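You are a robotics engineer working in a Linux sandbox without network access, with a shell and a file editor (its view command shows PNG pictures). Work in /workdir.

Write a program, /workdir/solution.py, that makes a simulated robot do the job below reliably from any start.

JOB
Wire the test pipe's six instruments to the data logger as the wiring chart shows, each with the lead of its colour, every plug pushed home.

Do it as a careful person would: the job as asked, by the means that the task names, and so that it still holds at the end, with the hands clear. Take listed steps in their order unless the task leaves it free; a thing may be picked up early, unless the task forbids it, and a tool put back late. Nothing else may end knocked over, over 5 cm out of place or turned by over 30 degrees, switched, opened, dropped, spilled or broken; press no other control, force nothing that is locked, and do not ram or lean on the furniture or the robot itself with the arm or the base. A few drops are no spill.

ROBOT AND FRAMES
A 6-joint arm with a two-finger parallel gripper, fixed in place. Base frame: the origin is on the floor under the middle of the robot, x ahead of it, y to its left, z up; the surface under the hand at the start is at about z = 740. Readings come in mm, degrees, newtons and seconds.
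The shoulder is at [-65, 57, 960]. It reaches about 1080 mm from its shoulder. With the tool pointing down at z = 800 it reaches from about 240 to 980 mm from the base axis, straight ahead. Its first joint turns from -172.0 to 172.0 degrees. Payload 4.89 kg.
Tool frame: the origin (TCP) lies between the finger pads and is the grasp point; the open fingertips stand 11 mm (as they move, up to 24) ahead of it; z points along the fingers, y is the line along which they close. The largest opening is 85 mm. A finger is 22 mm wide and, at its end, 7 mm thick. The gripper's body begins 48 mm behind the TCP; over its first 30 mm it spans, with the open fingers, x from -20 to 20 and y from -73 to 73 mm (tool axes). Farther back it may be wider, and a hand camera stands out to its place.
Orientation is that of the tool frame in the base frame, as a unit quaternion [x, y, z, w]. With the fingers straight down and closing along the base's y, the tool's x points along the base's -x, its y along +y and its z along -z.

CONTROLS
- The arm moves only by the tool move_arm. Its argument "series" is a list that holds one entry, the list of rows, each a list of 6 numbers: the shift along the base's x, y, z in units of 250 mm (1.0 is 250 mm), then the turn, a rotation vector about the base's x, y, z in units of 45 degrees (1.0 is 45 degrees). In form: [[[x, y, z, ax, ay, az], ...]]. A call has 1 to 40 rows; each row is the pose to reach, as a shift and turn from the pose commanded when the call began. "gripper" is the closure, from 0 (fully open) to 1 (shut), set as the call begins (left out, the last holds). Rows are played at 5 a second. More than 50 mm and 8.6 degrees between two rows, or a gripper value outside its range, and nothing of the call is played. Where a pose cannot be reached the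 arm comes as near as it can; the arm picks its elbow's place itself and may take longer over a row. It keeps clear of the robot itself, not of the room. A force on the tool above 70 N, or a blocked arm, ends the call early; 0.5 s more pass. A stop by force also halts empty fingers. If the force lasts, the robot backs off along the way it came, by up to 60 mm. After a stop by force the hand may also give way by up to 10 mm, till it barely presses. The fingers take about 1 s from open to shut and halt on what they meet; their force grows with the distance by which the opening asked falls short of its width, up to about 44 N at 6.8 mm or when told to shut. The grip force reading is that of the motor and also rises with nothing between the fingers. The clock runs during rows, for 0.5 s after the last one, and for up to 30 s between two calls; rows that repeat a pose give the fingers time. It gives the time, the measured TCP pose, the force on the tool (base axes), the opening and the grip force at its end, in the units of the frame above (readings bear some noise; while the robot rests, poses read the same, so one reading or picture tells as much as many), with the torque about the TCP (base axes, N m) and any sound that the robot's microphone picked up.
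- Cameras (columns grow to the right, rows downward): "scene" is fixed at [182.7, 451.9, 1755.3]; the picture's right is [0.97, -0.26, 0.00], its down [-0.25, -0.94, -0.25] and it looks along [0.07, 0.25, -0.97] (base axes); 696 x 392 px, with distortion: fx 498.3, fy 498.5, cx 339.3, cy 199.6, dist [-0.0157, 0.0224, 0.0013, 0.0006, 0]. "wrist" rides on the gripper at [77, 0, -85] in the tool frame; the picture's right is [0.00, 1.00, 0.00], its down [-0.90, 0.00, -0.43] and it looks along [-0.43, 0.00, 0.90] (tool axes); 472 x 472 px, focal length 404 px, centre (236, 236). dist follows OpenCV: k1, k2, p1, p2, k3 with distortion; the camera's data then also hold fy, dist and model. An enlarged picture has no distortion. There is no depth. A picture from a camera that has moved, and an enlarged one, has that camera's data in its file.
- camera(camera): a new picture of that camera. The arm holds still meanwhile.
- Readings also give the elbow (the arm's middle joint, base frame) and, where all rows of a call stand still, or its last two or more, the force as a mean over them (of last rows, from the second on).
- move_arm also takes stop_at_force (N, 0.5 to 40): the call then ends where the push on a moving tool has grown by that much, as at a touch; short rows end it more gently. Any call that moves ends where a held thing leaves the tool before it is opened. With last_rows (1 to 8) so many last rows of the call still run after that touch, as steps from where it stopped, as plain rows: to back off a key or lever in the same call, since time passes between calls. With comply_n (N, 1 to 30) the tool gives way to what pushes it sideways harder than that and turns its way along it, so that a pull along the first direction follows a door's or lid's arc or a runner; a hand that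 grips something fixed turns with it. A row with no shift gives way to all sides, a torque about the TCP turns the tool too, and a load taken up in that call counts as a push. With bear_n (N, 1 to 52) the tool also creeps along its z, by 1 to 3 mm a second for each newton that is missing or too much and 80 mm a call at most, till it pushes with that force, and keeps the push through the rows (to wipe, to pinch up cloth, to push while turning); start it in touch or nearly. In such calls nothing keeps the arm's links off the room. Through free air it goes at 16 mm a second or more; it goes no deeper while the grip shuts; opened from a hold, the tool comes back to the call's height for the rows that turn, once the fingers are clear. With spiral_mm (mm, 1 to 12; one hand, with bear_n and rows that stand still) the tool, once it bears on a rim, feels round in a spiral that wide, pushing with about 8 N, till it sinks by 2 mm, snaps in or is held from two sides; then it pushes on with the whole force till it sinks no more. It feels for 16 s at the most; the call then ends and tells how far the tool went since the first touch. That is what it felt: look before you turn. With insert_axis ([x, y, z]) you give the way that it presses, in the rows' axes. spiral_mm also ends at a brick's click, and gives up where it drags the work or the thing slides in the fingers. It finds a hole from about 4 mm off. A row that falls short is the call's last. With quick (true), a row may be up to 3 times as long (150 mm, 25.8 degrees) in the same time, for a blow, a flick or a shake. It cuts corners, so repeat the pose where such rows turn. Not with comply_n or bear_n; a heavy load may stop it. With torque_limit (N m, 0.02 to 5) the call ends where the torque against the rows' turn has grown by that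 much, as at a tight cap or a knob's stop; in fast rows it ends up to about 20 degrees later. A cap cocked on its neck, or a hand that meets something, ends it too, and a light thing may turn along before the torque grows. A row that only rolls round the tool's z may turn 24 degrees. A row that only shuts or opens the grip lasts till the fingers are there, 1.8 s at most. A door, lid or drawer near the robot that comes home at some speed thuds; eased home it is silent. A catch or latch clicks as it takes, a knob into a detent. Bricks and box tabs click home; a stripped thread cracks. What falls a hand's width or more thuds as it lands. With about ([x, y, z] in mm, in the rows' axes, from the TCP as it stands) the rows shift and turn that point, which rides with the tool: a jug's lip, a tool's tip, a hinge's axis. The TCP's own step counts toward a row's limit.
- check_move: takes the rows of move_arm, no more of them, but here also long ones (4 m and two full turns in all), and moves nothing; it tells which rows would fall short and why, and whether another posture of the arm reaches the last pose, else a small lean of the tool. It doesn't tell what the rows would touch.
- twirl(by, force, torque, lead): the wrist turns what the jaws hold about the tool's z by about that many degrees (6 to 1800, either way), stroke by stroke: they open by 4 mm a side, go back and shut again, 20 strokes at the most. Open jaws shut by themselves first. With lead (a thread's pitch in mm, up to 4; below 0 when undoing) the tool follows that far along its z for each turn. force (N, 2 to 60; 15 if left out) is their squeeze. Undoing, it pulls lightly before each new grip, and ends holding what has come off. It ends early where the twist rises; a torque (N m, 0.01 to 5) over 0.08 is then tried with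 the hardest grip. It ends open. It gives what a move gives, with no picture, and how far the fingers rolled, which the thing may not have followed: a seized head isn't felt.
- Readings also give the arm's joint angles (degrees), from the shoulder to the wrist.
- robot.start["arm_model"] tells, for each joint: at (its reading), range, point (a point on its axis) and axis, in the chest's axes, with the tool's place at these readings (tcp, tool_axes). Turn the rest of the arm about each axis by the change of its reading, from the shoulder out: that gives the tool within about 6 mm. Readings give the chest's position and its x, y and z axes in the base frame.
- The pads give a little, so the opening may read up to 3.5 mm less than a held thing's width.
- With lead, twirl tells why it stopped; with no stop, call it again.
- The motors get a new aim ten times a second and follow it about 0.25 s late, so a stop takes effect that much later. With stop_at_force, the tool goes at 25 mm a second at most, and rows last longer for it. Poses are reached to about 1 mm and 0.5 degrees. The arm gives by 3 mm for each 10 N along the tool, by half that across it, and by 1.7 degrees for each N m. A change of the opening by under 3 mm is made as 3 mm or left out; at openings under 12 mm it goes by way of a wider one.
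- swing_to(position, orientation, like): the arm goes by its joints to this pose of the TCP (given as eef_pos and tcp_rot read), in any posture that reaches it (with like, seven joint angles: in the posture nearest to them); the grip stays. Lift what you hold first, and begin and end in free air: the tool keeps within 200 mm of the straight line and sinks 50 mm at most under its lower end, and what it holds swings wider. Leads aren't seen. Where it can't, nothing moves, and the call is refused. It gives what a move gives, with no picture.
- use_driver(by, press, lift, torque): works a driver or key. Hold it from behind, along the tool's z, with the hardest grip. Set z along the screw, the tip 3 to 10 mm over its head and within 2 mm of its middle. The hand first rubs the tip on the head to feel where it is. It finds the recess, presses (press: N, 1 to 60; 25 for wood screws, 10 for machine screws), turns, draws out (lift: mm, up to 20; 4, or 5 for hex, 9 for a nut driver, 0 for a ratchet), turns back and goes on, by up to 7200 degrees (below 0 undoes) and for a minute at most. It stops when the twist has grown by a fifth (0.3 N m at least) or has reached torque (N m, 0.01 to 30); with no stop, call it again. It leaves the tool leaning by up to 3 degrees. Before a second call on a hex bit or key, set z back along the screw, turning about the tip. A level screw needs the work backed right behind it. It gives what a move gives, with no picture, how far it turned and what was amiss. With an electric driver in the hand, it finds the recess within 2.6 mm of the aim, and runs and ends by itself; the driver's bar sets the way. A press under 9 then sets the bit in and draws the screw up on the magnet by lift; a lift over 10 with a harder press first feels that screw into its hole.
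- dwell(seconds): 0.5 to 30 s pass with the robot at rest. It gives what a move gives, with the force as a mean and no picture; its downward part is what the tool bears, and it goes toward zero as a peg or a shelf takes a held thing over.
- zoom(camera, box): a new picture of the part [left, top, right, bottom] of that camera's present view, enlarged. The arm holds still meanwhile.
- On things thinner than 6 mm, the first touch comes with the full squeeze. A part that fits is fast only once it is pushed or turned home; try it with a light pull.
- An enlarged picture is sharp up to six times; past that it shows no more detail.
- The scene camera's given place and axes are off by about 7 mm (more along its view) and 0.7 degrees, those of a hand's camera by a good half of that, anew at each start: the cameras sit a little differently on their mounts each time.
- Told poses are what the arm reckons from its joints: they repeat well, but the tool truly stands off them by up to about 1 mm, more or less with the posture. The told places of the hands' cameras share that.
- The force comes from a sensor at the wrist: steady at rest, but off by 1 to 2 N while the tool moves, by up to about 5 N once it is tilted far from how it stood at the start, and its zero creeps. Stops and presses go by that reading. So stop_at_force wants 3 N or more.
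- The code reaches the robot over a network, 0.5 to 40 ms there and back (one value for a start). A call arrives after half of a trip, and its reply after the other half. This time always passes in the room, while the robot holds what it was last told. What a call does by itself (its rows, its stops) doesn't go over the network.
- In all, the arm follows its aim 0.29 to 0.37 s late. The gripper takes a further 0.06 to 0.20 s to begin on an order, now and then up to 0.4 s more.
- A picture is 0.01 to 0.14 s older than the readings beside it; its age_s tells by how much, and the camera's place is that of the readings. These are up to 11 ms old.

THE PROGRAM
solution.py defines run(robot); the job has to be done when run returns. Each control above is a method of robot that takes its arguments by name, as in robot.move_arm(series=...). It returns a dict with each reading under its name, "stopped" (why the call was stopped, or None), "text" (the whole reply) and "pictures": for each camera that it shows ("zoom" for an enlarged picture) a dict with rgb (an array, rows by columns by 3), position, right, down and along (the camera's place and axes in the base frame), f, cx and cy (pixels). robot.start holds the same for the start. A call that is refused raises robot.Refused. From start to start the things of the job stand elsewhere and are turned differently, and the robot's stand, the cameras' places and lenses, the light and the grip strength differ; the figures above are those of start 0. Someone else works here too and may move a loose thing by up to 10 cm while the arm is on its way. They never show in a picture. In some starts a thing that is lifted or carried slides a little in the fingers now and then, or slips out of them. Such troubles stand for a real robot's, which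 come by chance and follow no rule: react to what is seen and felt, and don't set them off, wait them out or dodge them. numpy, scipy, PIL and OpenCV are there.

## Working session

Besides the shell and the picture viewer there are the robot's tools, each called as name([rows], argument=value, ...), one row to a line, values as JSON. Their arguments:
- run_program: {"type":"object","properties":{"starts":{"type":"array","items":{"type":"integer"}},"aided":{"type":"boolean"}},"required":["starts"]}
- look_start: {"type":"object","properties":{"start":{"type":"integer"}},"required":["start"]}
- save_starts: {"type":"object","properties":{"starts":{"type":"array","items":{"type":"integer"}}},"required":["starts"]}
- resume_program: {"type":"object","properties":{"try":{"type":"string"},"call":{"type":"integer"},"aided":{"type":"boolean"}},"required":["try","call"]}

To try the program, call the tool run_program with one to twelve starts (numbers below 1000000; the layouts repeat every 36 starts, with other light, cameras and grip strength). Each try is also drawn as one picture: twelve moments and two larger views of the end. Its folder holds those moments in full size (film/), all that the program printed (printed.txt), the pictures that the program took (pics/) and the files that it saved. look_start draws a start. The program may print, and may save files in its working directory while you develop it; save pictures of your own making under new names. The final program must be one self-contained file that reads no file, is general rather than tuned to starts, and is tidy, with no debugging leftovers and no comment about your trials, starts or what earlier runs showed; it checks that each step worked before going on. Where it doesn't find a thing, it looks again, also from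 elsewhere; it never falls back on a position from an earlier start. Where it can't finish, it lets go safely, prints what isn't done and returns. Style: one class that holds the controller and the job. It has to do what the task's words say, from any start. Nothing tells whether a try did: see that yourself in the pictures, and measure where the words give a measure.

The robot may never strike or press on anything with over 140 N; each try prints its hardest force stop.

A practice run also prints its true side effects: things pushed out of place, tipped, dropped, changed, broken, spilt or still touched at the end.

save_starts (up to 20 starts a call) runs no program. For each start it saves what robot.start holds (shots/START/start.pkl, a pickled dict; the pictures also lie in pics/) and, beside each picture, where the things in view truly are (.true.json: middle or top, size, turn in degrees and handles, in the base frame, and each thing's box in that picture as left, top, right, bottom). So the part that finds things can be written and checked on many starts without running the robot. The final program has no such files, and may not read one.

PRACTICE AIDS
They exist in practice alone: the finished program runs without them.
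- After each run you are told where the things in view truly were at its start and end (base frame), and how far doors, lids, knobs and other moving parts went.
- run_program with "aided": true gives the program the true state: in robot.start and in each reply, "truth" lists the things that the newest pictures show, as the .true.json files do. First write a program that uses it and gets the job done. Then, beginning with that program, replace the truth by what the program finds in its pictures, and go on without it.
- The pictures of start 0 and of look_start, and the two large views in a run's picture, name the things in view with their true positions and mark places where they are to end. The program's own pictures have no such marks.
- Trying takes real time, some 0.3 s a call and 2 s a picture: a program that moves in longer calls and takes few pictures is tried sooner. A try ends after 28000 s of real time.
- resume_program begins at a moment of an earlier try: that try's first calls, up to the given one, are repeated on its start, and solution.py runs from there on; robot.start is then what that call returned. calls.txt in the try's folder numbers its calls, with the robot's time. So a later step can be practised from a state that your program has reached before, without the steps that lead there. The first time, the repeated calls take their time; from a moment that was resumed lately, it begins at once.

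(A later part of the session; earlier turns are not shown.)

```bash
cd /workdir && cat p6_act.py dbg.py run_main.py
```

```text
    # ---------------------------------------------------------------- taking and putting down

    def hover(self, point, yaw, pitch):
        """Brings the half-open fingers over a point of the bench; returns the view from there."""
        rot = self.attitude(yaw, pitch)
        tip = np.r_[point[:2], self.origin[2] + HOVER_HEIGHT]
        self.travel(*self.within_reach(tip - FINGER_REACH * rot[:, 2], rot), HOVER_HEIGHT + 60, opening=40)
        self.settle()
        return self.picture()

    def inspect(self, plug, pitch):
        """Looks at a plug from beside and from straight over it; returns its pose and the two views."""
        yaw = self.yaw_of(plug.rot[:, 0])
        flat = self.axes @ self.turn(UP, yaw + 90)
        outward = (plug.pos - self.arm_base) * [1, 1, 0]
        side = np.copysign(60, flat[:, 1] @ outward * (550 - np.linalg.norm(outward)))
        place = self.to_bench(plug.pos + flat @ [10 - pitch * 1.5, side, 0])
        views = [self.look_from((*place[:2], 135), yaw, pitch, 40)]
        near = [other for other in self.find_plugs(views[0], plug.colour) if self.overlap(plug, other)
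                and other.rot[:, 0] @ plug.rot[:, 0] > 0.8]
        plug = self.fit_plug(views, near[0] if near else plug, LYING_FLAT)
        if plug.score > 0.3:
            views.append(self.hover(plug.pos, yaw, pitch))
            free, plug = self.fit_plug(views, plug, LYING_ANYHOW), self.fit_plug(views, plug, LYING_FLAT)
            self.log("inspect", plug.colour, self.to_bench(free.pos).round(1), Rotation.from_matrix(self.axes.T @ free.rot).as_euler("ZYX", degrees=True).round(1), round(free.score, 2), round(plug.score, 2))  #DBG
            if free.pos[2] - plug.pos[2] > 1.5 or abs(free.rot[2, 0]) > 0.1:
                plug = free
        if plug.score <= 0.3:
            raise Trouble(f"the {plug.colour} plug is not where it was seen")
        return plug, views

    def grasp(self, grip, widths):
        """Goes down on a grip and shuts the fingers, which must then stand within these widths."""
        self.move(grip.pos + UP * (self.pos[2] - grip.pos[2]), grip.rot, opening=grip.opening, hold=2)
        if self.move(grip.pos, step=5, hold=1, stop_at_force=6) and self.pos[2] > grip.pos[2] + 3:
            raise Trouble("the fingers met something on the way down")
        force = self.force().round(1)  #DBG
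        self.move(opening=0)
        self.log("grasp", self.to_bench(self.measured()[0]).round(1), round(grip.cost, 2), force, self.force().round(1), self.reading["grip_width"], self.reading["finger_force"])  #DBG
        if not widths[0] < self.reading["grip_width"] < widths[1]:
            raise Trouble("the fingers did not shut on what they were meant to")

    def take_plug(self, plug, grip):
        """Grips a plug's body; returns its pose in the tool's frame."""
        width = self.kind(plug.colour).width
        self.tried.append(plug.pos)
        self.grasp(grip, (BODY_HEIGHT - 1.2, width + 1.2))
        if self.reading["grip_width"] < width - 1.2:
            self.twisted.add(plug.colour)
            raise Trouble(f"the {plug.colour} plug lies on its side")
        held = self.in_hand(plug)
        return held._replace(pos=held.pos * [1, 0, 1])

    def take_cord(self, plug, point, yaw):
        """Finds a plug's cord near a point, from straight over it, and grips it there."""
        self.tried.append(point)
        view = self.hover(point, yaw, 0)
        frames = [(aside, skew) for aside in range(-12, 13) for skew in range(-20, 21, 5)]
        strips = [point + self.grid(np.arange(-9, 10, 3.0), aside + np.array([-1.5, 0, 1.5]))
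                  @ (self.axes @ self.turn(UP, yaw + skew + 90)).T for aside, skew in frames]
        cover = self.seen([view], (plug.colour,), np.array(strips)).mean(1)
        best = (cover - np.abs(frames) @ [0.01, 0.001]).argmax()
        grip = self.grip_on([view], plug, strips[best].mean(0), yaw + frames[best][1], 0, CORD_WIDTH)
        if cover[best] < 0.5 or grip.cost == np.inf:
            raise Trouble(f"the {plug.colour} cord is not where it was seen")
        self.grasp(grip, (1.0, 7.0))

    def let_go(self):
        """Eases any push, opens the fingers a little and lifts the hand straight up."""
        self.move(*self.measured())
        if self.opening == 0:
            self.move(opening=max(self.reading["grip_width"] + 8, 16))
        self.move(np.r_[self.pos[:2], max(self.pos[2], self.origin[2] + HOVER_HEIGHT + 25)], step=15)

    def put_down(self, plug, held):
        """Lays the held plug on a clear spot of the table, drawing it backward as it comes down."""
        x, y, _ = self.to_bench(self.in_room(held).pos)
        spots = [self.to_base((x + dx, depth, BODY_HEIGHT / 2)) for dx in range(-120, 121, 20) for depth in range(-260, -79, 20)]
        spot = self.to_bench(min(spots, key=lambda spot: self.crowding(plug, spot, self.axes[:, 1])
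                                 + np.linalg.norm(self.to_bench(spot)[:2] - (x, y)) / 400
                                 + max(70 - self.slack(held.colour, spot, CORD_LENGTH), 0) / 10))
        self.log("put down", spot.round())  #DBG
        away = self.pos + self.axes[:, 1] * min(-55 - y, 0)
        over, rot = self.tool_pose(held, (spot[0], min(spot[1] + 35, -55), CARRY_HEIGHT))
        self.follow([(away, self.rot), (np.r_[away[:2], over[2]], self.rot), (over, rot)], step=10, stop_at_force=12)
        low = self.origin[2] + FINGER_REACH * -self.rot[2, 2] + FINGER_WIDTH / 2 * abs(self.rot[2, 0]) + 1.5
        self.move(np.r_[self.pos[:2], low + 6], step=5, stop_at_force=6)
        self.move(self.pos - 35 * self.axes[:, 1], step=5, stop_at_force=6)
        self.move(np.r_[self.pos[:2], low], step=2, stop_at_force=4)
        self.move(opening=40)
        self.picture()  #DBG

    # ---------------------------------------------------------------- arranging the leads

    def cord_grips(self, plug, path, indices):
        """The ways to grip a cord at these points of its path: index, direction to the plug, yaw and cost."""
        for k in indices:
            if k + 2 < len(path):
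                ahead = (path[k - 2] - path[k + 2]) * [1, 1, 0]
                yaw = (self.yaw_of(ahead) + 90) % 180 - 90
                cost = self.grip_on(self.overview, plug, path[k], yaw, 0, CORD_WIDTH).cost
                if cost < np.inf:
                    yield k, ahead / np.linalg.norm(ahead), yaw, cost

    def crossing(self, colours, start, end):
        """How much of these leads lies across the fingers' way from one point of the table to another."""
        frame = self.axes @ self.turn(UP, self.yaw_of(end - start) + 90)
        lane = start + self.grid(np.arange(0, np.linalg.norm(end - start) + 16, 2.0), np.arange(-14, 15, 4.0)) @ frame.T
        across = self.seen(self.overview, colours, lane).reshape(8, -1).mean(0) if colours else np.zeros(1)
        return ndimage.uniform_filter1d(across, 8).max()

    def draw_back(self, colour, x):
        """Takes a loose lead by the middle of its cord and draws it to its place, far from the sockets."""
        self.drawings[colour] += 1
        options, middle = [], round((CORD_LENGTH / 2 + BODY_LENGTH / 2 + SLEEVE_LENGTH) / CORD_STEP)
        end, wired = self.to_base((x, SPARE_LEADS_END, FINGER_REACH + 17)), tuple(c for c in self.plan if not self.open_sockets(c))
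        for plug in self.plugs_of(colour):
            path, _ = self.trace(plug)
            for k, _, yaw, cost in self.cord_grips(plug, path, range(middle - 14, middle + 15)):
                if (plug.pos - path[k]) @ self.axes[:, 1] > 0 and self.crossing(wired, path[k], end) < 0.05:
                    options.append((cost + abs(k - middle) / 12, len(options), plug, path[k], yaw))
        if not options:
            raise Trouble(f"the {colour} cord can't be taken near its middle")
        cost, _, plug, point, yaw = min(options)
        self.log("draw", colour, round(cost, 2), self.to_bench(point).round(), round(yaw), round(x))  #DBG
        self.take_cord(plug, point, yaw)
        end, rot = self.within_reach(end, self.attitude(np.copysign(90, yaw)))
        self.follow([(np.r_[self.pos[:2], end[2]], self.rot), (end, rot)], step=10, stop_at_force=8)
        self.log("drawn", self.to_bench(self.pos).round(), self.force().round(1), self.reading["grip_width"])  #DBG

    def lead_in_the_way(self):
        """The unwired lead to draw back next, lest wired ones come to lie on its plugs, and its place in the row."""
        places = {colour: self.to_bench(np.concatenate([self.trace(plug)[0] for plug in self.plugs_of(colour)]))
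                  for colour in self.plan if self.plugs_of(colour)}
        near = [colour for colour in places if places[colour][:, 1].max() > WIRED_LEADS_END and self.drawings[colour] < 3]
        self.log("places", " ".join(f"{p.colour[0]}({self.to_bench(p.pos)[0]:.0f},{self.to_bench(p.pos)[1]:.0f},{self.yaw_of(p.rot[:,0]):.0f}|{p.score:.2f})" for p in self.loose), {c: self.buried(c) for c in near})  #DBG
        if not near or any(len(self.open_sockets(colour)) == 1 for colour in self.plan):
            return None
        colour = min(near, key=lambda colour: 2 * self.drawings[colour] + self.buried(colour) + places[colour][:, 1].mean() / 300)
        row = sorted(places, key=lambda colour: places[colour][:, 0].mean())
        steps = LEAD_SPACING * np.arange(len(row))
        first = isotonic_regression([places[colour][:, 0].mean() for colour in row] - steps).x
        return colour, (np.clip(first, -SPARE_LEADS_SIDE, SPARE_LEADS_SIDE - steps[-1]) + steps)[row.index(colour)]

    def winding(self, plug, socket):
        """For a started lead: its seated sleeve's end, the side (1: left) of its open socket, and how far the free
        plug has to turn to face the sockets if the cord is to come out without a loop."""
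        mate = next(other for other in self.plan[plug.colour] if other is not socket)
        root = self.to_base(mate.place) - self.axes[:, 1] * (BODY_LENGTH + SLEEVE_LENGTH)
        side = np.sign(mate.place[0] - socket.place[0])
        bearing = side * self.yaw_of(plug.pos - root) % 360
        usual = bearing + np.clip(bearing - 180, -60, 60) * 1.5
        return root, side, usual + (side * self.yaw_of(plug.rot[:, 0]) - usual + 180) % 360 - 180

    def lay_out(self, views, plug, socket):
        """Swings the free plug of a started lead round its seated mate, so that the cord lies open and untwisted."""
        self.twisted.discard(plug.colour)
        self.tried.append(plug.pos)
        root, side, winding = self.winding(plug, socket)

        def place(bearing, radius):
            return np.r_[root[:2], plug.pos[2]] + self.axes @ self.turn(UP, side * bearing) @ [0, radius, 0]

        end = min(((bearing, radius) for bearing in range(120, 156, 5) for radius in (280, 300, 320)),
                  key=lambda end: self.crowding(plug, place(*end), place(end[0] - 15, 1) - place(0, 0)))
        spin, shoulder = side * (end[0] - 15 - winding), self.shoulder_yaw(plug.pos, self.attitude())
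        yaw = min(side * winding + 180 * np.arange(-3, 4), key=lambda yaw: 9 * max(abs(yaw - shoulder) - WRIST_ROLL, 0)
                  + abs(yaw + spin / 2 - shoulder))
        grip = self.grip_on(views, plug, plug.pos - 2 * plug.rot[:, 0], yaw, 0, self.kind(plug.colour).width)
        self.log("lay out", plug.colour, round(winding), end, round(spin), round(yaw), round(grip.cost, 2))  #DBG
        if grip.cost > 2:
            return self.tug(plug.colour, plug)
        self.grasp(grip, (BODY_HEIGHT - 1.2, USB.width + 1.2))
        start = side * self.yaw_of(plug.pos - root) % 360, np.linalg.norm((plug.pos - root)[:2])
        poses, hold = [(self.pos + 3 * UP, self.rot)], self.pos - plug.pos
        for share in np.linspace(0, 1, 9)[1:]:
            pos = place(start[0] + share * (end[0] - start[0]), start[1] + share ** 0.4 * (end[1] - start[1])) + hold
            roll = np.clip(yaw + share * spin - self.shoulder_yaw(pos, grip.rot), -WRIST_ROLL, WRIST_ROLL)
            poses.append(self.within_reach(pos + 22 * UP, self.attitude(self.shoulder_yaw(pos, grip.rot) + roll)))
        self.follow(poses, step=15, stop_at_force=8)
        self.move(np.r_[self.pos[:2], grip.pos[2]], step=4, stop_at_force=4)
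        self.picture()  #DBG
        self.move(opening=40)

    def tug(self, colour, plug):
        """Draws a plug that can't be taken where it lies, or can't be made out, into the open by its cord."""
        if plug is None:
            mates = [self.seated_plug(socket) for socket in self.plan[colour] if socket in self.seated]
            if not mates:
                raise Trouble(f"the {colour} lead is not in sight")
            path = self.trace(mates[0])[0][::-1]
            plug = Plug(colour, path[0], np.eye(3), 0.0)
        else:
            path, _ = self.trace(plug)
        options = []
        for k, ahead, yaw, cost in self.cord_grips(plug, path, range(6, 40)):
            for swing in range(-60, 61, 20):
                for steps in (8, 12, 17):
                    way = np.r_[path[:k], path[k] - np.outer(np.arange(steps + 1) * CORD_STEP, self.turn(UP, swing) @ ahead)]
                    pointing = (way[steps] - way[steps + 4]) * [1, 1, 0]
                    spot = self.crowding(plug, way[steps], pointing / np.linalg.norm(pointing))
                    taut = max(25 - self.slack(colour, way[-1], CORD_LENGTH - (k - 4) * CORD_STEP), 0) / 10
                    risk = taut + 15 * self.crossing(self.other_colours(colour), path[k], way[-1])
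                    roll = yaw + swing - self.shoulder_yaw(way[-1], self.attitude())
                    if abs(roll) < WRIST_ROLL and self.to_bench(way[-1])[1] < -60:
                        effort = k / 30 + abs(swing) / 200 + steps / 100
                        options.append((cost + spot + risk + effort, k, yaw, swing, tuple(way[-1] - path[k])))
        if not options:
            raise Trouble(f"the {colour} cord can't be taken anywhere")
        cost, k, yaw, swing, pull = min(options)
        self.log("tug", colour, round(cost, 2), k, self.to_bench(path[k]).round(), round(yaw), swing, (np.array(pull) @ self.axes).round())  #DBG
        self.take_cord(plug, path[k], yaw)
        self.follow([(self.pos + 6 * UP, self.rot), (self.pos + 6 * UP + pull, self.turn(UP, swing) @ self.rot)],
                    step=5, stop_at_force=8)
        self.log("tugged", self.force().round(1), self.reading["grip_width"])  #DBG
        self.picture()  #DBG

    # ---------------------------------------------------------------- plugging in

    def in_hand(self, plug):
        """A plug's pose in the tool's frame, given that the pads square it."""
        pos, rot = self.measured()
        ahead = plug.rot[:, 0] @ rot * [1, 0, 1]
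        ahead /= np.linalg.norm(ahead)
        across = np.array([0, np.sign(plug.rot[:, 1] @ rot[:, 1]), 0])
        return plug._replace(pos=(plug.pos - pos) @ rot, rot=np.array([ahead, across, np.cross(ahead, across)]).T)

    def in_room(self, held):
        pos, rot = self.measured()
        return held._replace(pos=pos + rot @ held.pos, rot=rot @ held.rot)

    def look_at_held(self, held):
        """Measures how the plug sits in the fingers now."""
        view, expected = self.picture(HELD_PLUG_BOX), self.in_room(held)
        plug = self.fit_plug([view], expected, HELD_AS_TAKEN, (4.0, 2.0, 1.0))
        free = self.fit_plug([view], expected, HELD_ANYHOW, (6.0, 3.0, 1.5, 1.0))
        for q in (plug, free): self.log("held", ((q.pos - expected.pos) @ q.rot).round(2), Rotation.from_matrix(expected.rot.T @ q.rot).as_rotvec(degrees=True).round(1), round(q.score, 2))  #DBG
        if np.linalg.norm(plug.pos - expected.pos) > 2.5 or free.score > plug.score + 0.15:
            plug = free
        held = self.in_hand(plug)
        jut = BODY_LENGTH / 2 + (held.pos - (-FINGER_WIDTH / 2, 0, FINGER_REACH)) @ held.rot[:, 0]
        self.log("jut", round(jut, 1))  #DBG
        if plug.score < 0.4 or jut < 1.2 or not -8 < np.degrees(np.arcsin(held.rot[2, 0])) < 38:
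            raise Trouble(f"the {held.colour} plug sits badly in the fingers")
        return held

    def tool_pose(self, held, place):
        """The tool pose that puts the held plug at this place of the bench, level and facing the sockets."""
        rot = self.axes @ self.turn(UP, 90) @ held.rot.T
        return self.to_base(place) - rot @ held.pos, rot

    def before_socket(self, held, socket, gap, aside=(0, 0)):
        """The tool pose that leaves this gap between the plug's body and the socket's face."""
        return self.tool_pose(held, np.add(socket.place, (aside[0], -BODY_LENGTH / 2 - gap, aside[1])))

    def offset(self, held, socket):
        """The gap between the held plug's body and the socket's face, and how far it stands aside and above."""
        x, y, z = self.to_bench(self.in_room(held).pos) - socket.place
        return -y - BODY_LENGTH / 2, (x, z)

    def carry(self, held, socket, backward):
        """Draws the held plug back this far, lifts it over the others and brings it just before its socket."""
        plug = self.in_room(held)
        drawn = 2 * UP - backward * plug.rot[:, 0] * [1, 1, 0]
        _, y, z = self.to_bench(plug.pos + drawn)
        lifted = self.pos + drawn + UP * (CARRY_HEIGHT - z)
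        arrival, rot = self.before_socket(held, socket, socket.kind.pin + 7)
        poses = [(self.pos + 2 * UP, self.rot), (self.pos + drawn, self.rot), (lifted, self.rot),
                 (lifted + self.axes[:, 1] * min(-55 - y, 0), self.rot),
                 self.tool_pose(held, (socket.place[0], -55, CARRY_HEIGHT)),
                 (arrival + UP * (CARRY_HEIGHT - socket.place[2]), rot), (arrival, rot)]
        stopped = self.follow(poses, step=15, stop_at_force=9)
        if stopped or self.reading["grip_width"] < self.kind(held.colour).width - 3.5:
            raise Trouble(f"the {held.colour} plug did not arrive ({stopped})")
        self.settle()

    def enter(self, held, socket, aside):
        """Feeds the pin to the socket; returns whether it went in."""
        pin = socket.kind.pin
        if self.move(*self.before_socket(held, socket, pin + 3, aside), step=5):
            raise Trouble(f"the {held.colour} plug can't be brought before {socket.name}")
        self.settle()
        self.move(*self.before_socket(held, socket, pin + 2, aside))
        self.move(*self.before_socket(held, socket, pin - 6, aside), step=2, hold=2)
        self.log("enter", aside, round(pin - self.offset(held, socket)[0], 1), np.round(self.offset(held, socket)[1], 1), (self.force() @ self.axes).round(1))  #DBG
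        return self.offset(held, socket)[0] < pin - 2.6

    def push_home(self, held, socket):
        """Pushes the entered plug on, yielding sideways, till it snaps in or the force is used up."""
        snaps = self.sounds.count("snap")
        for beyond in (2, 5, 8, 11, 14):
            stopped = self.move(*self.before_socket(held, socket, -beyond, self.offset(held, socket)[1]),
                                step=2, hold=2, stop_at_force=HARDEST_PUSH - 6)
            self.log("push", beyond, round(self.offset(held, socket)[0], 1), np.round(self.offset(held, socket)[1], 1), (self.force() @ self.axes).round(1), self.reading.get("heard"))  #DBG
            snapped, push = self.sounds.count("snap") > snaps, -self.force() @ self.axes[:, 1]
            if stopped or push > (SEATING_PUSH if snapped else HARDEST_PUSH - 6):
                break
        return snapped

    def plug_in(self, held, socket):
        """Feels for the socket's mouth, allowing for a plug that has tipped in the fingers, and pushes it home."""
        entered = False
        for tip, aside in ((0, (0, 0)), (0, (0, 2)), (7, (0, 0)), (0, (0, -2)), (-7, (0, 0)), (14, (0, 0)),
                           (0, (2.5, 0)), (0, (-2.5, 0))):
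            guess = held._replace(rot=held.rot @ self.turn([0, -1, 0], tip))
            if (entered and any(aside)) or self.stretch(*self.before_socket(guess, socket, 0)) < -15:
                continue
            self.log("tip", tip) if tip else None  #DBG
            if self.enter(guess, socket, aside):
                entered = True
                if self.push_home(guess, socket):
                    return
            gap, _ = self.offset(guess, socket)
            self.move(self.measured()[0] - self.axes[:, 1] * (socket.kind.pin + 7 - gap), step=3)
            self.settle()
            held = self.look_at_held(held)
        raise Trouble(f"the {held.colour} plug does not go into {socket.name}")

    # ---------------------------------------------------------------- checking

    def look_at_seat(self, socket):
        """The plug in a socket, how far it seems to stand out of it, and the view; no plug if none is there."""
        seat = self.seated_plug(socket)
        view = self.hover(seat.pos, 0, self.pitch_for(socket))
        plug = max((self.fit_plug([view], seat._replace(pos=seat.pos - out * seat.rot[:, 0]), IN_SOCKET)
                    for out in (0, 4, 8)), key=lambda plug: plug.score)
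        self.log("seat", socket.name, ((seat.pos - plug.pos) @ seat.rot).round(2), round(plug.score, 2))  #DBG
        return plug if plug.score > 0.35 else None, (seat.pos - plug.pos) @ seat.rot[:, 0], view

    def check_seat(self, socket):
        """Keeps a socket among the wired ones only if its plug is home; one that has crept out is pushed in again."""
        gap_before = self.seated.pop(socket)
        plug, gap, view = self.look_at_seat(socket)
        if plug and gap > gap_before + 0.8:
            self.log("REPUSH", socket.name)  #DBG
            pitch = self.pitch_for(socket)
            rot = self.attitude(0, pitch)
            grip = Grip(plug.pos - 3 * plug.rot[:, 0] - (FINGER_REACH - 4) * rot[:, 2], rot, self.kind(plug.colour).width + 8, 0.0)
            self.push_home(self.take_plug(plug, grip), socket)
            self.let_go()
            plug, gap, view = self.look_at_seat(socket)
        if not plug or gap > 3.5:
            raise Trouble(f"{socket.name} has lost its plug")
        self.seated[socket] = gap

    def check_seats(self):
        """Goes over all wired sockets; returns whether the job is done."""
        self.sounds = ""
        for socket in SOCKETS:
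            if socket in self.seated:
                self.attempt(self.check_seat, socket)
        return len(self.seated) == len(SOCKETS) and "pop" not in self.sounds

    # ---------------------------------------------------------------- the job

    def attempt(self, step, *arguments):
        """Carries out a step, and leaves the hand empty and raised whether it works out or not."""
        try:
            step(*arguments)
        except Trouble as trouble:
            self.log("TROUBLE", trouble)  #DBG
            print(f"setback: {trouble}")
        if self.opening == 0 or self.to_bench(self.pos)[2] < HOVER_HEIGHT:
            self.let_go()

    def wire_next(self):
        """Seats one more plug, or makes one easier to take."""
        self.survey()
        lead = self.lead_in_the_way()
        if lead:
            return self.draw_back(*lead)
        colour, plug, socket = self.choose()
        self.setbacks[colour] += 1
        if plug is None or self.setbacks[colour] % 4 == 0:
            return self.tug(colour, plug)
        plug, views = self.inspect(plug, self.pitch_for(socket))
        grip = self.plugging_grip(views, plug, socket)
        _, side, winding = self.winding(plug, socket)
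        folded = abs(side * self.tool_yaw(grip.pos, grip.rot) - winding) > 90
        if len(self.open_sockets(colour)) == 1 and (folded or colour in self.twisted):
            return self.lay_out(views, plug, socket)
        if grip.cost > 0.8:
            self.log("blocked", grip.cost)  #DBG
            return self.tug(colour, plug)
        nose = plug.pos + self.grid(np.arange(4, 38, 2.0), np.arange(-10, 11, 2.0), 3) @ plug.rot.T
        covered = self.seen(views, tuple(HUES), nose, plug).mean() > 0.02
        held = self.take_plug(plug, grip)
        try:
            self.carry(held, socket, 35 if covered else 0)
            held = self.look_at_held(held)
            self.fault("put_down", socket)  #DBG
            self.plug_in(held, socket)
        except Trouble as trouble:
            self.log("TROUBLE (held)", trouble)  #DBG
            if self.reading["grip_width"] > CORD_WIDTH / 2:
                self.put_down(plug, held)
            raise
        self.log("SEATED", colour, socket.name, covered)  #DBG
        self.fault("pull", socket)  #DBG
        self.let_go()
        self.seated[socket] = 1.4
        self.check_seat(socket)
        self.setbacks[colour] = 0

    def work(self):
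        try:
            self.find_bench()
            self.read_chart()
            for _ in range(ROUNDS):
                if len(self.seated) < len(SOCKETS) and "pop" not in self.sounds:
                    self.attempt(self.wire_next)
                elif self.check_seats():
                    break
        except (Trouble, self.robot.Refused) as trouble:
            print(f"stopped: {trouble}")
        self.finish()

    def finish(self):
        self.let_go()
        self.withdraw()
        missing = [socket.name for socket in SOCKETS if socket not in self.seated]
        self.log("END", missing)  #DBG
        print(f"not wired: {', '.join(missing)}" if missing else "all six instruments are wired")
    def log(self, *a):  #DBG
        print(f"[{self.reading['time']:.0f} v{getattr(self, 'nviews', 0)}]", *a, file=open("log.txt", "a"))  #DBG
    def keep(self, view):  #DBG
        import pickle, os  #DBG
        self.nviews = getattr(self, "nviews", 0) + 1  #DBG
        os.makedirs("views", exist_ok=True)  #DBG
        v = {k: x for k, x in view.items() if k != "told"}  #DBG
        v["rgb"] = cv2.imencode(".png", view["rgb"].astype(np.uint8))[1]  #DBG
        v["bench"] = (self.origin, self.axes, self.mount)  #DBG
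        v["state"] = (self.gains, [(SOCKETS.index(s), c) for s, c in self.seated.items()])  #DBG
        v["toldpose"] = (view["told"]["pos"], view["told"]["axes"])  #DBG
        pickle.dump(v, open(f"views/{self.nviews:03d}.pkl", "wb"))  #DBG
    FAULTS = {}  #DBG
    def fault(self, what, socket):  #DBG
        done = self.__dict__.setdefault("faults", set())  #DBG
        how = self.FAULTS.get((what, socket.name))  #DBG
        if how and (what, socket) not in done:  #DBG
            done.add((what, socket))  #DBG
            self.log("FAULT", what, socket.name, how)  #DBG
            if what == "put_down":  #DBG
                raise Trouble("test")  #DBG
            self.move(*self.measured())  #DBG
            self.move(self.pos - how * self.axes[:, 1], step=1, hold=2)  #DBG
            self.log("pulled", (self.force() @ self.axes).round(1))  #DBG


def run(robot):
    Wiring(robot).work()
```

```bash
cd /workdir && cat p2_bench.py p3_see.py
```

```text
    # ---------------------------------------------------------------- finding the bench

    @staticmethod
    def bench_pattern():
        """Points on and round the pipe and logger, with how light and how coppery each should look."""
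        points = []
        for x in range(-108, 109, 24):
            points += [(x, 28, 65, 0, 0), (x, 0, 22, 0, 0), (x, -28, 0, 0.8, 0)]
        for side in (-1, 1):
            for dx in (-10, 10):
                points += [(side * 180 + dx, 28, 63, 0, 0), (side * 180 + dx, 16, 42, 0, 0)]
                points += [(side * x + dx, y, 63, 0.9, 0) for x in (240, 300) for y in (30, 58)]
            for x in (180, 240, 300):
                points += [(side * x, -20, 0, 0.8, 0), (side * x, 24, 14, 0, 0)]
            points += [(side * 338, 58, 45, 0, 0), (side * 400, 40, 0, 0.8, 0), (side * 400, 0, 0, 0.8, 0)]
            points += [(side * x, 58, 38, 0.4, 1) for x in (352, 356)]
        return np.array(points, float)

    def bench_scores(self, view, image, poses):
        pattern = self.bench_pattern()
        wanted = pattern[:, 3] - pattern[:, 3].mean()
        scores = []
        for part in np.array_split(poses, len(poses) // 8000 + 1):
            cos, sin = np.cos(np.radians(part[:, 2:])), np.sin(np.radians(part[:, 2:]))
            x = part[:, :1] + pattern[:, 0] * sin + pattern[:, 1] * cos
            y = part[:, 1:2] - pattern[:, 0] * cos + pattern[:, 1] * sin
            seen = self.sample(view, image, np.stack([x, y, np.broadcast_to(pattern[:, 2] + TABLE_Z, x.shape)], -1))
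            valid = np.isfinite(seen[..., 0])
            light, copper = np.moveaxis(np.nan_to_num(seen), -1, 0)
            light = (light - light.sum(1, keepdims=True) / np.maximum(valid.sum(1, keepdims=True), 1)) * valid
            match = light @ wanted / np.linalg.norm(wanted) / np.sqrt((light ** 2).sum(1) + 0.01 * len(pattern))
            scores.append(match + 0.2 * copper @ pattern[:, 4] / pattern[:, 4].sum())
        return np.concatenate(scores)

    def bench_guesses(self, view):
        """The best matches of the bench in a view, as (score, (x, y, heading)), the best first."""
        rgb = view["rgb"] / np.median(view["rgb"], (0, 1))
        copper = cv2.dilate(np.clip((rgb[..., 0] - rgb[..., 2]) / 0.4, 0, 1), np.ones((3, 3)))
        image = np.dstack([np.minimum(rgb.mean(2), 1.2), copper]).astype(np.float32)
        hidden = self.unhidden(view) == 0
        coarse, fine = (np.where(hidden[..., None], np.float32(np.nan), cv2.GaussianBlur(image, (0, 0), blur))
                        for blur in (2.0, 1.2))
        x, y, skew = (a.ravel() for a in np.meshgrid(*[np.arange(-1100, 1100, 16.0)] * 2, np.arange(-48, 49, 4.0)))
        uv = self.project(view, np.c_[x, y, np.full(len(x), TABLE_Z)])
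        keep = (np.abs(np.hypot(x, y) - 750) < 300) & ((uv > 0) & (uv < image.shape[1::-1])).all(1)
        poses = np.c_[x, y, np.degrees(np.arctan2(y, x)) + skew][keep]
        if not len(poses):
            return []
        scores, guesses = self.bench_scores(view, coarse, poses), []
        near = np.stack(np.meshgrid(*[np.arange(-24, 25, 3.0)] * 2, np.arange(-5, 5.1)), -1).reshape(-1, 3)
        for _ in range(4):
            pose = poses[scores.argmax()]
            scores[np.hypot(*(poses[:, :2] - pose[:2]).T) < 60] = -1
            local = self.bench_scores(view, fine, pose + near)
            guesses.append((local.max(), tuple(pose + near[local.argmax()])))
        return sorted(guesses, reverse=True)

    def socket_matches(self, view, socket, reach, grain=0.2):
        """How well the socket's look fits at each shift along its face, up to reach each way; None if not in view."""
        half = np.array(socket.kind.hole) + 2.0
        x, z = np.meshgrid(*[np.arange(-round(h / grain), round(h / grain) + 1) * grain for h in half])
        if socket.kind.round:
            edge = np.hypot(x, z) - socket.kind.hole[0]
        else:
            edge = np.maximum(np.abs(x) - socket.kind.hole[0], np.abs(z) - socket.kind.hole[1])
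        look = np.where(edge < 0, 0.1, np.where(edge < 0.8, 0.7, 0.75 if socket.light else 0.22))
        x, z = np.meshgrid(*[np.arange(-(n // 2) - round(reach / grain), n // 2 + round(reach / grain) + 1) * grain
                             for n in look.shape[::-1]])
        points = self.to_base(socket.place + np.stack([x, 0 * x, z], -1))
        patch = self.sample(view, view["rgb"].mean(2), points)
        if not np.isfinite(patch).all():
            return None
        pixel = np.linalg.norm(self.to_base(socket.place) - view["pos"]) / view["f"][0]
        look = cv2.GaussianBlur(look.astype(np.float32), (0, 0), max(pixel, 0.2) / grain)
        return cv2.matchTemplate(patch, look, cv2.TM_CCOEFF_NORMED)

    @staticmethod
    def peak(scores, grain=0.2):
        """The height of a map's peak and its shift from the map's middle."""
        row, col = np.unravel_index(scores.argmax(), scores.shape)
        shift = np.array([col, row], float) - np.array(scores.shape[::-1]) // 2
        if 0 < row < len(scores) - 1 and 0 < col < scores.shape[1] - 1:
            for k, (a, b, c) in enumerate((scores[row, col - 1:col + 2], scores[row - 1:row + 2, col])):
                shift[k] += 0.5 * (a - c) / min(a - 2 * b + c, -1e-9)
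            return scores[row, col], shift * grain
        return 0.0, shift * grain

    def sight_sockets(self, view, reach):
        """The sockets that a view shows, each with the pixel of its middle."""
        clear = cv2.erode(self.unhidden(view), np.ones((25, 25)))
        maps = {s: self.socket_matches(view, s, reach) for s in SOCKETS
                if self.sample(view, clear, self.to_base([[s.place]]), 0)[0, 0] > 0.5}
        maps = {s: m for s, m in maps.items() if m is not None}
        if not maps:
            return []
        _, common = self.peak(sum(ndimage.maximum_filter(m, 7) + 0.3 * m for m in maps.values()))
        span = (np.arange(len(next(iter(maps.values())))) * 0.2) - reach
        far = np.hypot(span[None] - common[0], span[:, None] - common[1]) > 3.5
        found = []
        for socket, scores in maps.items():
            score, (dx, dz) = self.peak(np.where(far, scores - 1, scores))
            if score > 0.65:
                found.append((socket, self.project(view, self.to_base(np.add(socket.place, (dx, 0, dz))))))
        return found

    def adjust(self, sightings):
        """Fits the bench's pose and the camera's mount to the sightings; returns their typical miss in pixels."""
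        def misses(values):
            self.set_bench(*values[:4])
            errors = [self.project(self.remounted(view["told"], values[4:]), self.to_base(socket.place)) - pixel
                      for view, found in sightings for socket, pixel in found]
            return np.r_[np.ravel(errors), (values[2] - TABLE_Z) / 4, values[4:7] / 8, values[7:] / 0.8]

        heading = np.degrees(np.arctan2(self.axes[1, 1], self.axes[0, 1]))
        fit = least_squares(misses, np.r_[self.origin, heading, self.mount], loss="soft_l1", f_scale=1.0)
        self.mount = fit.x[4:]
        return np.median(np.abs(misses(fit.x)[:-7]))

    def gauge_bench(self):
        """Looks at the sockets from several sides, which places both the bench and the camera on its mount."""
        sightings = []
        for place, yaw, pitch in (((0, -110, 150), 0, 38), ((-235, -70, 115), 0, 40), ((-70, -35, 115), -35, 12),
                                  ((0, -5, 120), 0, 0), ((70, -35, 115), 35, 12), ((235, -70, 115), 0, 40)):
            view = self.look_from(place, yaw, pitch)
            found = self.sight_sockets(view, 14 if len(sightings) < 2 else 8)
            if len(found) >= 2:
                sightings.append((view, found))
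                miss = self.adjust(sightings)
                self.log("gauge", len(found), round(miss, 2), self.origin.round(1), self.mount.round(2))  #DBG
            elif not sightings:
                break
        if len(sightings) < 4 or miss > 1.5:
            raise Trouble("the sockets are not where the bench seemed to be")

    def spot_bench(self, post, aim):
        """Turns the hand's camera from a high post toward a place; goes near only if the bench is surely there."""
        toward = aim - post[:2]
        self.set_bench(*aim, TABLE_Z, np.degrees(np.arctan2(toward[1], toward[0])))
        self.mount = np.zeros(6)
        place, pitch = self.to_bench(post), np.clip(np.degrees(np.arctan2(np.linalg.norm(toward) + 100, 480)) - 18, 0, 40)
        for least, stray in ((0.72, np.inf), (0.78, 80)):
            view = self.look_from(place, 0, pitch)
            score, (x, y, heading) = max(self.bench_guesses(view), default=(0, (0, 0, 0)))
            self.log("bench", np.round(aim), round(float(score), 2), np.round((x, y, heading)))  #DBG
            if score < least or np.hypot(x - self.origin[0], y - self.origin[1]) > stray:
                raise Trouble("the data logger is not in this view")
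            self.set_bench(x, y, TABLE_Z, heading)
            place, pitch = (0, -270, 470), 18
        self.gauge_bench()
        self.balance(view)

    def find_bench(self):
        """Looks for the bench where the scene camera suggests, then all round."""
        scene = self.view_of(self.robot.start["pictures"]["scene"])
        bearing = np.degrees(np.arctan2(self.pos[1], self.pos[0]))
        post = np.r_[self.pos[:2] * min(1.0, 500 / np.hypot(*self.pos[:2])), TABLE_Z + 470]
        aims = [np.array(pose[:2]) for score, pose in self.bench_guesses(scene) if score > 0.6][:2]
        aims += [self.turn(UP, bearing + swing)[:2, 0] * 800 for swing in (0, 25, -25, 50, -50)]
        for aim in aims:
            try:
                return self.spot_bench(post, aim)
            except Trouble as trouble:
                print(f"setback: {trouble}")
        raise Trouble("the data logger was not found")

    # ---------------------------------------------------------------- seeing leads and plugs

    def bench_points(self, view, height):
        """For each pixel, the point in the bench frame where its ray meets the level at this height."""
        rows, cols = view["rgb"].shape[:2]
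        uv = np.stack(np.meshgrid(np.arange(cols), np.arange(rows)), -1) + 0.5
        rays = np.dstack([(uv - view["centre"]) / view["f"], np.ones((rows, cols))]) @ view["axes"].T @ self.axes
        eye = self.to_bench(view["pos"])
        return eye + rays * ((height - eye[2]) / np.minimum(rays[..., 2:], -1e-3))

    def table_mask(self, view):
        """The pixels that show the table in front of the sockets, or things on it."""
        x, y, _ = np.moveaxis(self.bench_points(view, 0.0), -1, 0)
        return (self.unhidden(view) > 0) & (y < np.where(np.abs(x) < 145, -2, 14)) & (y > -480) & (np.abs(x) < 560)

    def balance(self, view):
        grey = np.median(view["rgb"][self.table_mask(view)], 0)
        self.gains = (grey.mean() / grey).astype(np.float32)

    def balanced(self, view, blur):
        """The picture's brightness, its colours with highlights kept neutral, and where a channel is overexposed."""
        raw = cv2.GaussianBlur(view["rgb"], (0, 0), blur)
        rgb = raw * self.gains
        return rgb.mean(2), np.minimum(rgb, 255 * self.gains.min()), np.clip((raw - 240) / 14, 0, 1)

    def colours(self, view):
        """For each lead's colour, how surely each pixel has it (0 to 1)."""
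        if "colours" not in view:
            light, rgb, burnt = self.balanced(view, 0.6)
            _, saturation, value = cv2.split(cv2.cvtColor(rgb, cv2.COLOR_RGB2HSV))
            hue = cv2.cvtColor(rgb * (1 + 0.22 * burnt), cv2.COLOR_RGB2HSV)[..., 0]
            misses = np.array([np.abs((hue - middle + 180) % 360 - 180) for middle in HUES.values()])
            vivid = np.clip((saturation - 0.28) / 0.24, 0, 1) * np.clip((value - 22) / 18, 0, 1)
            maps = dict(zip(HUES, vivid * (misses <= np.minimum(misses.min(0), 30))))
            plain = self.table_mask(view) & (saturation < 0.2)
            level = self.table_brightness(view, light, plain)
            contrast = np.clip((255 * self.gains.mean() / level - 1) / 0.3, 0.4, 1)
            maps["white"] = np.clip(((light / level - 1) / contrast - 0.12) / 0.16, 0, 1) * plain
            view["colours"] = {name: sureness.astype(np.float32) for name, sureness in maps.items()}
        return view["colours"]

    def table_brightness(self, view, light, plain):
        """For each pixel, how bright the bare table round it is."""
        blur = 14 * view["f"][0] / (view["pos"][2] - self.origin[2]) / 8
        small, usable = light[4::8, 4::8], plain[4::8, 4::8].astype(np.float32)
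        level = np.median(light[plain]) if plain.any() else light.mean()
        for _ in range(3):
            weight = usable * (np.abs(small / level - 0.95) < 0.25) + 1e-4
            level = cv2.GaussianBlur(small * weight, (0, 0), blur) / cv2.GaussianBlur(weight, (0, 0), blur)
        return np.maximum(cv2.resize(level, light.shape[::-1]), 1)

    def edge_image(self, view, colour):
        """An image that drops at the outline of a thing of this colour."""
        key = "edges of " + colour
        if key not in view:
            light, rgb, _ = self.balanced(view, 0.9)
            chroma = rgb - rgb.mean(2, keepdims=True)
            if colour == "white":
                image = np.log(np.maximum(light - 1.5 * np.linalg.norm(chroma, axis=2), 0) + 40)
            else:
                tint = np.cos(np.radians(HUES[colour] - np.array([0, 120, 240]))) / np.sqrt(1.5)
                along = chroma @ tint
                aside = np.sqrt(np.maximum((chroma ** 2).sum(2) - along ** 2, 0))
                image = np.maximum(along - 1.2 * aside, 0) / (0.5 * light + 45)
            view[key] = image.astype(np.float32)
        return view[key]

    @staticmethod
    def grid(xs, ys, z=0.0):
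        return np.stack([*np.meshgrid(xs, ys), np.full((len(ys), len(xs)), z)], -1).reshape(-1, 3)

    def find_plugs(self, view, colour):
        """The plugs of this colour that lie in a view, by their outline from above, the clearest first."""
        maps = self.colours(view)
        own = maps[colour] * self.table_mask(view)
        for socket in self.plan[colour]:
            if socket in self.seated:
                own = own * ~self.plug_mask(view, self.seated_plug(socket), 2.0)
        others = np.clip(sum(m for name, m in maps.items() if name != colour), 0, 1)
        floor = self.bench_points(view, BODY_HEIGHT / 2)
        pixel = (view["pos"][2] - self.origin[2]) / view["f"][0]
        thick = cv2.distanceTransform((own > 0.5).astype(np.uint8), cv2.DIST_L2, 3) * pixel > 3.6
        thick = cv2.dilate(thick.astype(np.uint8), np.ones((int(5 / pixel) | 1,) * 2)) > 0
        spots = np.unique((floor[thick][:, :2] / 1.5).round(), axis=0) * 1.5
        if not len(spots):
            return []
        spots = spots[np.linspace(0, len(spots) - 1, min(len(spots), 3000)).astype(int)]
        half = self.kind(colour).width / 2
        parts = ((self.grid(np.linspace(-12, 12, 7), np.linspace(2 - half, half - 2, 3)), 1.0, own + 0.5 * others),
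                 (self.grid([-17, -20, -23, -27], [0]), 0.4, own + 0.5 * others),
                 (self.grid([18.5, 21], [-4.5, -2.5, 2.5, 4.5]), -0.5, own),
                 (self.grid([-21, -25], [-6.5, 6.5]), -0.3, own),
                 (self.grid([-10, 0, 10], [-half - 4.5, half + 4.5]), -0.7, own))
        centres = self.to_base(np.c_[spots, np.full(len(spots), BODY_HEIGHT / 2)])
        rots = [self.axes @ self.turn(UP, yaw) for yaw in range(0, 360, 8)]
        scores = np.array([sum(weight * self.sample(view, image, centres[:, None] + points @ rot.T, 0.0).mean(1)
                               for points, weight, image in parts) / 1.4 for rot in rots])
        scores = 0.7 * scores + 0.3 * ndimage.uniform_filter1d(scores, 3, axis=0, mode="wrap")
        plugs = []
        while scores.max() > 0.62 and len(plugs) < 4:
            turn, spot = np.unravel_index(scores.argmax(), scores.shape)
            plugs.append(Plug(colour, centres[spot], rots[turn], float(scores.max())))
            local = np.abs((centres - centres[spot]) @ rots[turn])
            scores[:, (local[:, 0] < 26) & (local[:, 1] < 10)] = 0
        return plugs

    def kind(self, colour):
        return self.plan[colour][0].kind

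    def seated_plug(self, socket):
        colour = next(colour for colour, ends in self.plan.items() if socket in ends)
        return Plug(colour, self.to_base(np.subtract(socket.place, (0, BODY_LENGTH / 2, 0))),
                    self.axes @ self.turn(UP, 90), 1.0)

    def body_corners(self, colour, margin):
        half = np.array([BODY_LENGTH, self.kind(colour).width, BODY_HEIGHT]) / 2 + margin
        return half * [(x, y, z) for x in (-1, 1) for y in (-1, 1) for z in (-1, 1)]

    def plug_mask(self, view, plug, margin):
        mask = np.zeros(view["rgb"].shape[:2], np.uint8)
        outline = self.project(view, plug.pos + self.body_corners(plug.colour, margin) @ plug.rot.T)
        return cv2.fillConvexPoly(mask, cv2.convexHull(outline.round().astype(np.int32)), 1) > 0

    def outline(self, view, plug):
        """Points on the plug's outline in a view with their outward normals, both in the plug's frame."""
        eye = (view["pos"] - plug.pos) @ plug.rot
        corners = self.body_corners(plug.colour, -BODY_ROUNDING)
        flat = self.project(view, plug.pos + corners @ plug.rot.T).astype(np.float32)
        ring = corners[cv2.convexHull(flat, returnPoints=False).ravel()]
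        sides = np.cross(np.roll(ring, -1, 0) - ring, ring - eye)
        sides *= np.sign((sides * ring).sum(1, keepdims=True)) / np.linalg.norm(sides, axis=1, keepdims=True)
        points, normals = [], []
        for a, b, side, before in zip(ring, np.roll(ring, -1, 0), sides, np.roll(sides, 1, 0)):
            count = int(np.linalg.norm(np.cross(b - a, eye)) / np.linalg.norm(eye) / 1.5) + 1
            spokes = [(a + (b - a) * (k + 0.5) / count, side) for k in range(count)]
            spokes += [(a, before * share + side * (1 - share)) for share in (0.3, 0.7)]
            for core, normal in spokes:
                normal = normal / np.linalg.norm(normal)
                points.append(core + BODY_ROUNDING * normal)
                normals.append(normal)
        across = np.cross([1, 0, 0], eye)
        across /= np.linalg.norm(across)
        clear = [p[0] > -8 or abs(p @ across) > SLEEVE_RADII[0] + 0.5 for p in points]
        points, normals = [p for p, c in zip(points, clear) if c], [n for n, c in zip(normals, clear) if c]
        for side in (-across, across):
            for share in (0.35, 0.5, 0.65, 0.8):
                radius = SLEEVE_RADII[0] + share * (SLEEVE_RADII[1] - SLEEVE_RADII[0])
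                points.append(side * radius - [BODY_LENGTH / 2 + share * SLEEVE_LENGTH, 0, 0])
                normals.append(side)
        return np.array(points), np.array(normals)

    def edge_marks(self, view, plug, reach):
        """Where the picture has an edge near each outline point: points, image normals, offsets along them, weights."""
        points, normals = self.outline(view, plug)
        world = plug.pos + points @ plug.rot.T
        pixels = self.project(view, world)
        stride = self.project(view, world + normals @ plug.rot.T) - pixels
        offsets = np.arange(-reach - 0.3, reach + 0.35, 0.1)
        uv = (pixels[:, None] + offsets[:, None] * stride[:, None]).astype(np.float32)
        profile = cv2.remap(self.edge_image(view, plug.colour), uv[..., 0], uv[..., 1], cv2.INTER_LINEAR,
                            borderValue=np.nan)
        drop = np.nan_to_num(profile[:, :-6] - profile[:, 6:])
        offsets = offsets[3:-3]
        best = (drop * (1 - 0.4 * (offsets / reach) ** 2)).argmax(1)
        top = drop[np.arange(len(drop)), best]
        near = np.clip(drop - 0.6 * top[:, None], 0, None) * (np.abs(offsets - offsets[best, None]) < 0.7) + 1e-9
        found = (near * offsets).sum(1) / near.sum(1)
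        scale = np.linalg.norm(stride, axis=1)
        normal = stride / scale[:, None] ** 2
        weight = np.clip(top / (0.12 * np.minimum(scale / 2.5, 1)) - 0.3, 0, 1)
        return points, normal, (pixels * normal).sum(1) + found, weight

    def fit_plug(self, views, plug, spread, reaches=(3.0, 1.6, 0.9)):
        """Fits a plug's pose to its outline; spread is how far it may be off (shift, then turn, in its own frame).

        The score of the result is the share of the outline that has an edge on it, in the view where that is least.
        """
        def posed(change):
            return plug._replace(pos=plug.pos + plug.rot @ change[:3],
                                 rot=plug.rot @ Rotation.from_rotvec(change[3:6], degrees=True).as_matrix())

        def gaps(change, marks):
            now = posed(change)
            return [(self.project(view, now.pos + points @ now.rot.T) * normal).sum(1) + change[6] - offset
                    for view, (points, normal, offset, _) in zip(views, marks)]

        def misses(change, marks, noise):
            robust = [mark[3] * np.sign(gap) * np.sqrt(np.log1p((gap / noise) ** 2))
                      for gap, mark in zip(gaps(change, marks), marks)]
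            return np.r_[np.concatenate(robust) * 0.7, change / spread]

        change, spread = np.zeros(7), np.r_[spread, BLEED]
        for reach in reaches:
            marks = [self.edge_marks(view, posed(change), reach) for view in views]
            change = least_squares(misses, change, args=(marks, reach / 4), x_scale=spread, max_nfev=25).x
        score = min(np.mean((np.abs(gap) < 0.5) * mark[3]) for gap, mark in zip(gaps(change, marks), marks))
        return posed(change)._replace(score=float(score))
```

```bash
cd /workdir && cat t_hook.py t_lead.py summ.py callof.sh run_resume.py; cat top.py | head -60
```

```text
import os,re,sys
from util import *
from scipy import ndimage
from scipy.spatial.distance import cdist
import solution as S
def dense(p): return np.linspace(p[:-1],p[1:],4,endpoint=False).transpose(1,0,2).reshape(-1,3)
def crossings(w,plug,paths):
    own=dense(w.trace(plug)[0]); out=[]
    for c,ps in paths.items():
        if c==plug.colour or not len(ps): continue
        near=cdist(own[:,:2],ps[:,:2]).min(1)<2.0
        lead=w.seen(w.overview,(plug.colour,),own)-w.seen(w.overview,(c,),own)
        for sp, in ndimage.find_objects(ndimage.label(near)[0]):
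            out.append((sp.start*1.5,c[0],round(float(lead[sp].mean()),1)))
    return sorted(out)
for k in range(36):
    for b in ('024','020','015','013','011'):
        d=f'runs/{b}_start{k}'
        if os.path.exists(d+'/views/012.pkl'): break
    else: continue
    m=re.search(r'v(\d+)\] (places|options)',open(d+'/log.txt').read())
    n=int(m[1]); n=12 if n in (12,16) else 16 if n==20 else n
    vs=[view(d,j) for j in (n-2,n-1,n)]; w=wiring(vs[-1]); w.overview=vs; w.seated={}
    if 'state' not in vs[-1]: w.balance(vs[1])
    w.loose=[p for c in w.plan for p in w.loose_plugs(vs,c)]
    paths={c:np.concatenate([dense(w.trace(p)[0]) for p in w.plugs_of(c)]) for c in w.plan if w.plugs_of(c)}
    print('==',k,len(w.loose))
    for p in w.loose:
        x=crossings(w,p,paths)
        mixed=any(a[1]==b[1] and a[2]*b[2]<0 for a in x for b in x)
        if mixed: print('   ',p.colour,w.to_bench(p.pos)[:2].round(),x)
import sys,time
from util import *
import solution as S
def at(run,n):
    vs=[view('runs/'+run,k) for k in (n-2,n-1,n)]; w=wiring(vs[-1]); w.overview=vs
    w.loose=[p for c in w.plan for p in w.loose_plugs(vs,c)]; return w
if __name__=='__main__':
  for a in sys.argv[1:]:
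    run,n=a.split(':'); t=time.time(); w=at(run,int(n)); t1=time.time(); print(run,w.lead_in_the_way(), [(p.colour[0],len(w.trace(p)[0]),round(w.trace(p)[1],1)) for p in w.loose], round(t1-t,1),round(time.time()-t1,1))
import sys,glob,re
for d in sorted(sum([glob.glob(f'runs/{a}*') for a in sys.argv[1:]],[])):
    L=open(d+'/log.txt').read().split('\n')
    n=sum('SEATED' in l for l in L); ent=sum('] enter' in l for l in L)
    print('==',d,'seated',n,'enters',ent,'end',L[-2][:12])
    for l in L:
        if re.search(r'TROUBLE|FAULT|END|tug |blocked|call:|resync|put down|MISS|REPUSH',l) or re.search(r'enter \((?!0, 0)',l): print('   ',l[:150])
#!/bin/bash
grep -E "camera|zoom" /workdir/runs/$1/calls.txt | sed -n "$2p"


def run(robot):
    import pickle
    run, n, rounds = open("/workdir/resume.txt").read().split()
    v = pickle.load(open(f"/workdir/runs/{run}/views/{int(n):03d}.pkl", "rb"))
    w = Wiring(robot)
    w.origin, w.axes, w.mount = v["bench"]
    K = SOCKETS
    w.plan = {'red': (K[0], K[3]), 'yellow': (K[1], K[4]), 'blue': (K[2], K[6]), 'green': (K[5], K[9]), 'orange': (K[7], K[10]), 'white': (K[8], K[11])}
    w.gains, w.seated = v["state"][0], {K[i]: c for i, c in v["state"][1]}
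    w.opening = robot.start["grip_width"]
    for _ in range(int(rounds)):
        if len(w.seated) < len(SOCKETS) and "pop" not in w.sounds:
            w.attempt(w.wire_next)
        elif w.check_seats():
            break
    w.survey()
    print(len(w.seated))
import sys
from util import *
from mont import mont
def topmap(run,ns,s=1.5):
    vs=[view(run,n) for n in ns]; w=wiring(vs[-1])
    x,y=np.meshgrid(np.arange(-480,480,s),np.arange(70,-470,-s))
    P=w.to_base(np.stack([x,y,0*x+4],-1)); best=np.full(x.shape,np.inf); im=np.zeros((*x.shape,3),np.float32)
    for v in vs:
        rgb=w.sample(v,v['rgb'],P); ok=np.isfinite(rgb[...,0])&(w.sample(v,w.unhidden(v),P,0.0)>0.5)
        r=P-v['pos']; sl=np.where(ok,np.hypot(r[...,0],r[...,1])/abs(r[...,2]),np.inf)
        m=sl<best; im[m]=rgb[m]; best[m]=sl[m]
    im=np.ascontiguousarray(im[:,:,::-1]).clip(0,255).astype(np.uint8)
    for Y in (-100,-200,-300,-400): im[int((70-Y)/s),::6]=(0,255,255)
    for X in range(-400,401,100): im[::6,int((X+480)/s)]=(0,255,255)
    return im
if __name__=='__main__':
    ims=[];lab=[];cols=2;s=1.5
    for a in sys.argv[1:]:
        if a.startswith('c='): cols=int(a[2:]); continue
        if a.startswith('s='): s=float(a[2:]); continue
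        run,ns=a.split(':')
        for n in ns.split(','):
            n=int(n); ims.append(topmap('runs/'+run,(n-2,n-1,n),s)); lab.append(f'{run[4:]} {n}')
    mont(ims,'tmp/a.png',cols,1.0,lab)
```

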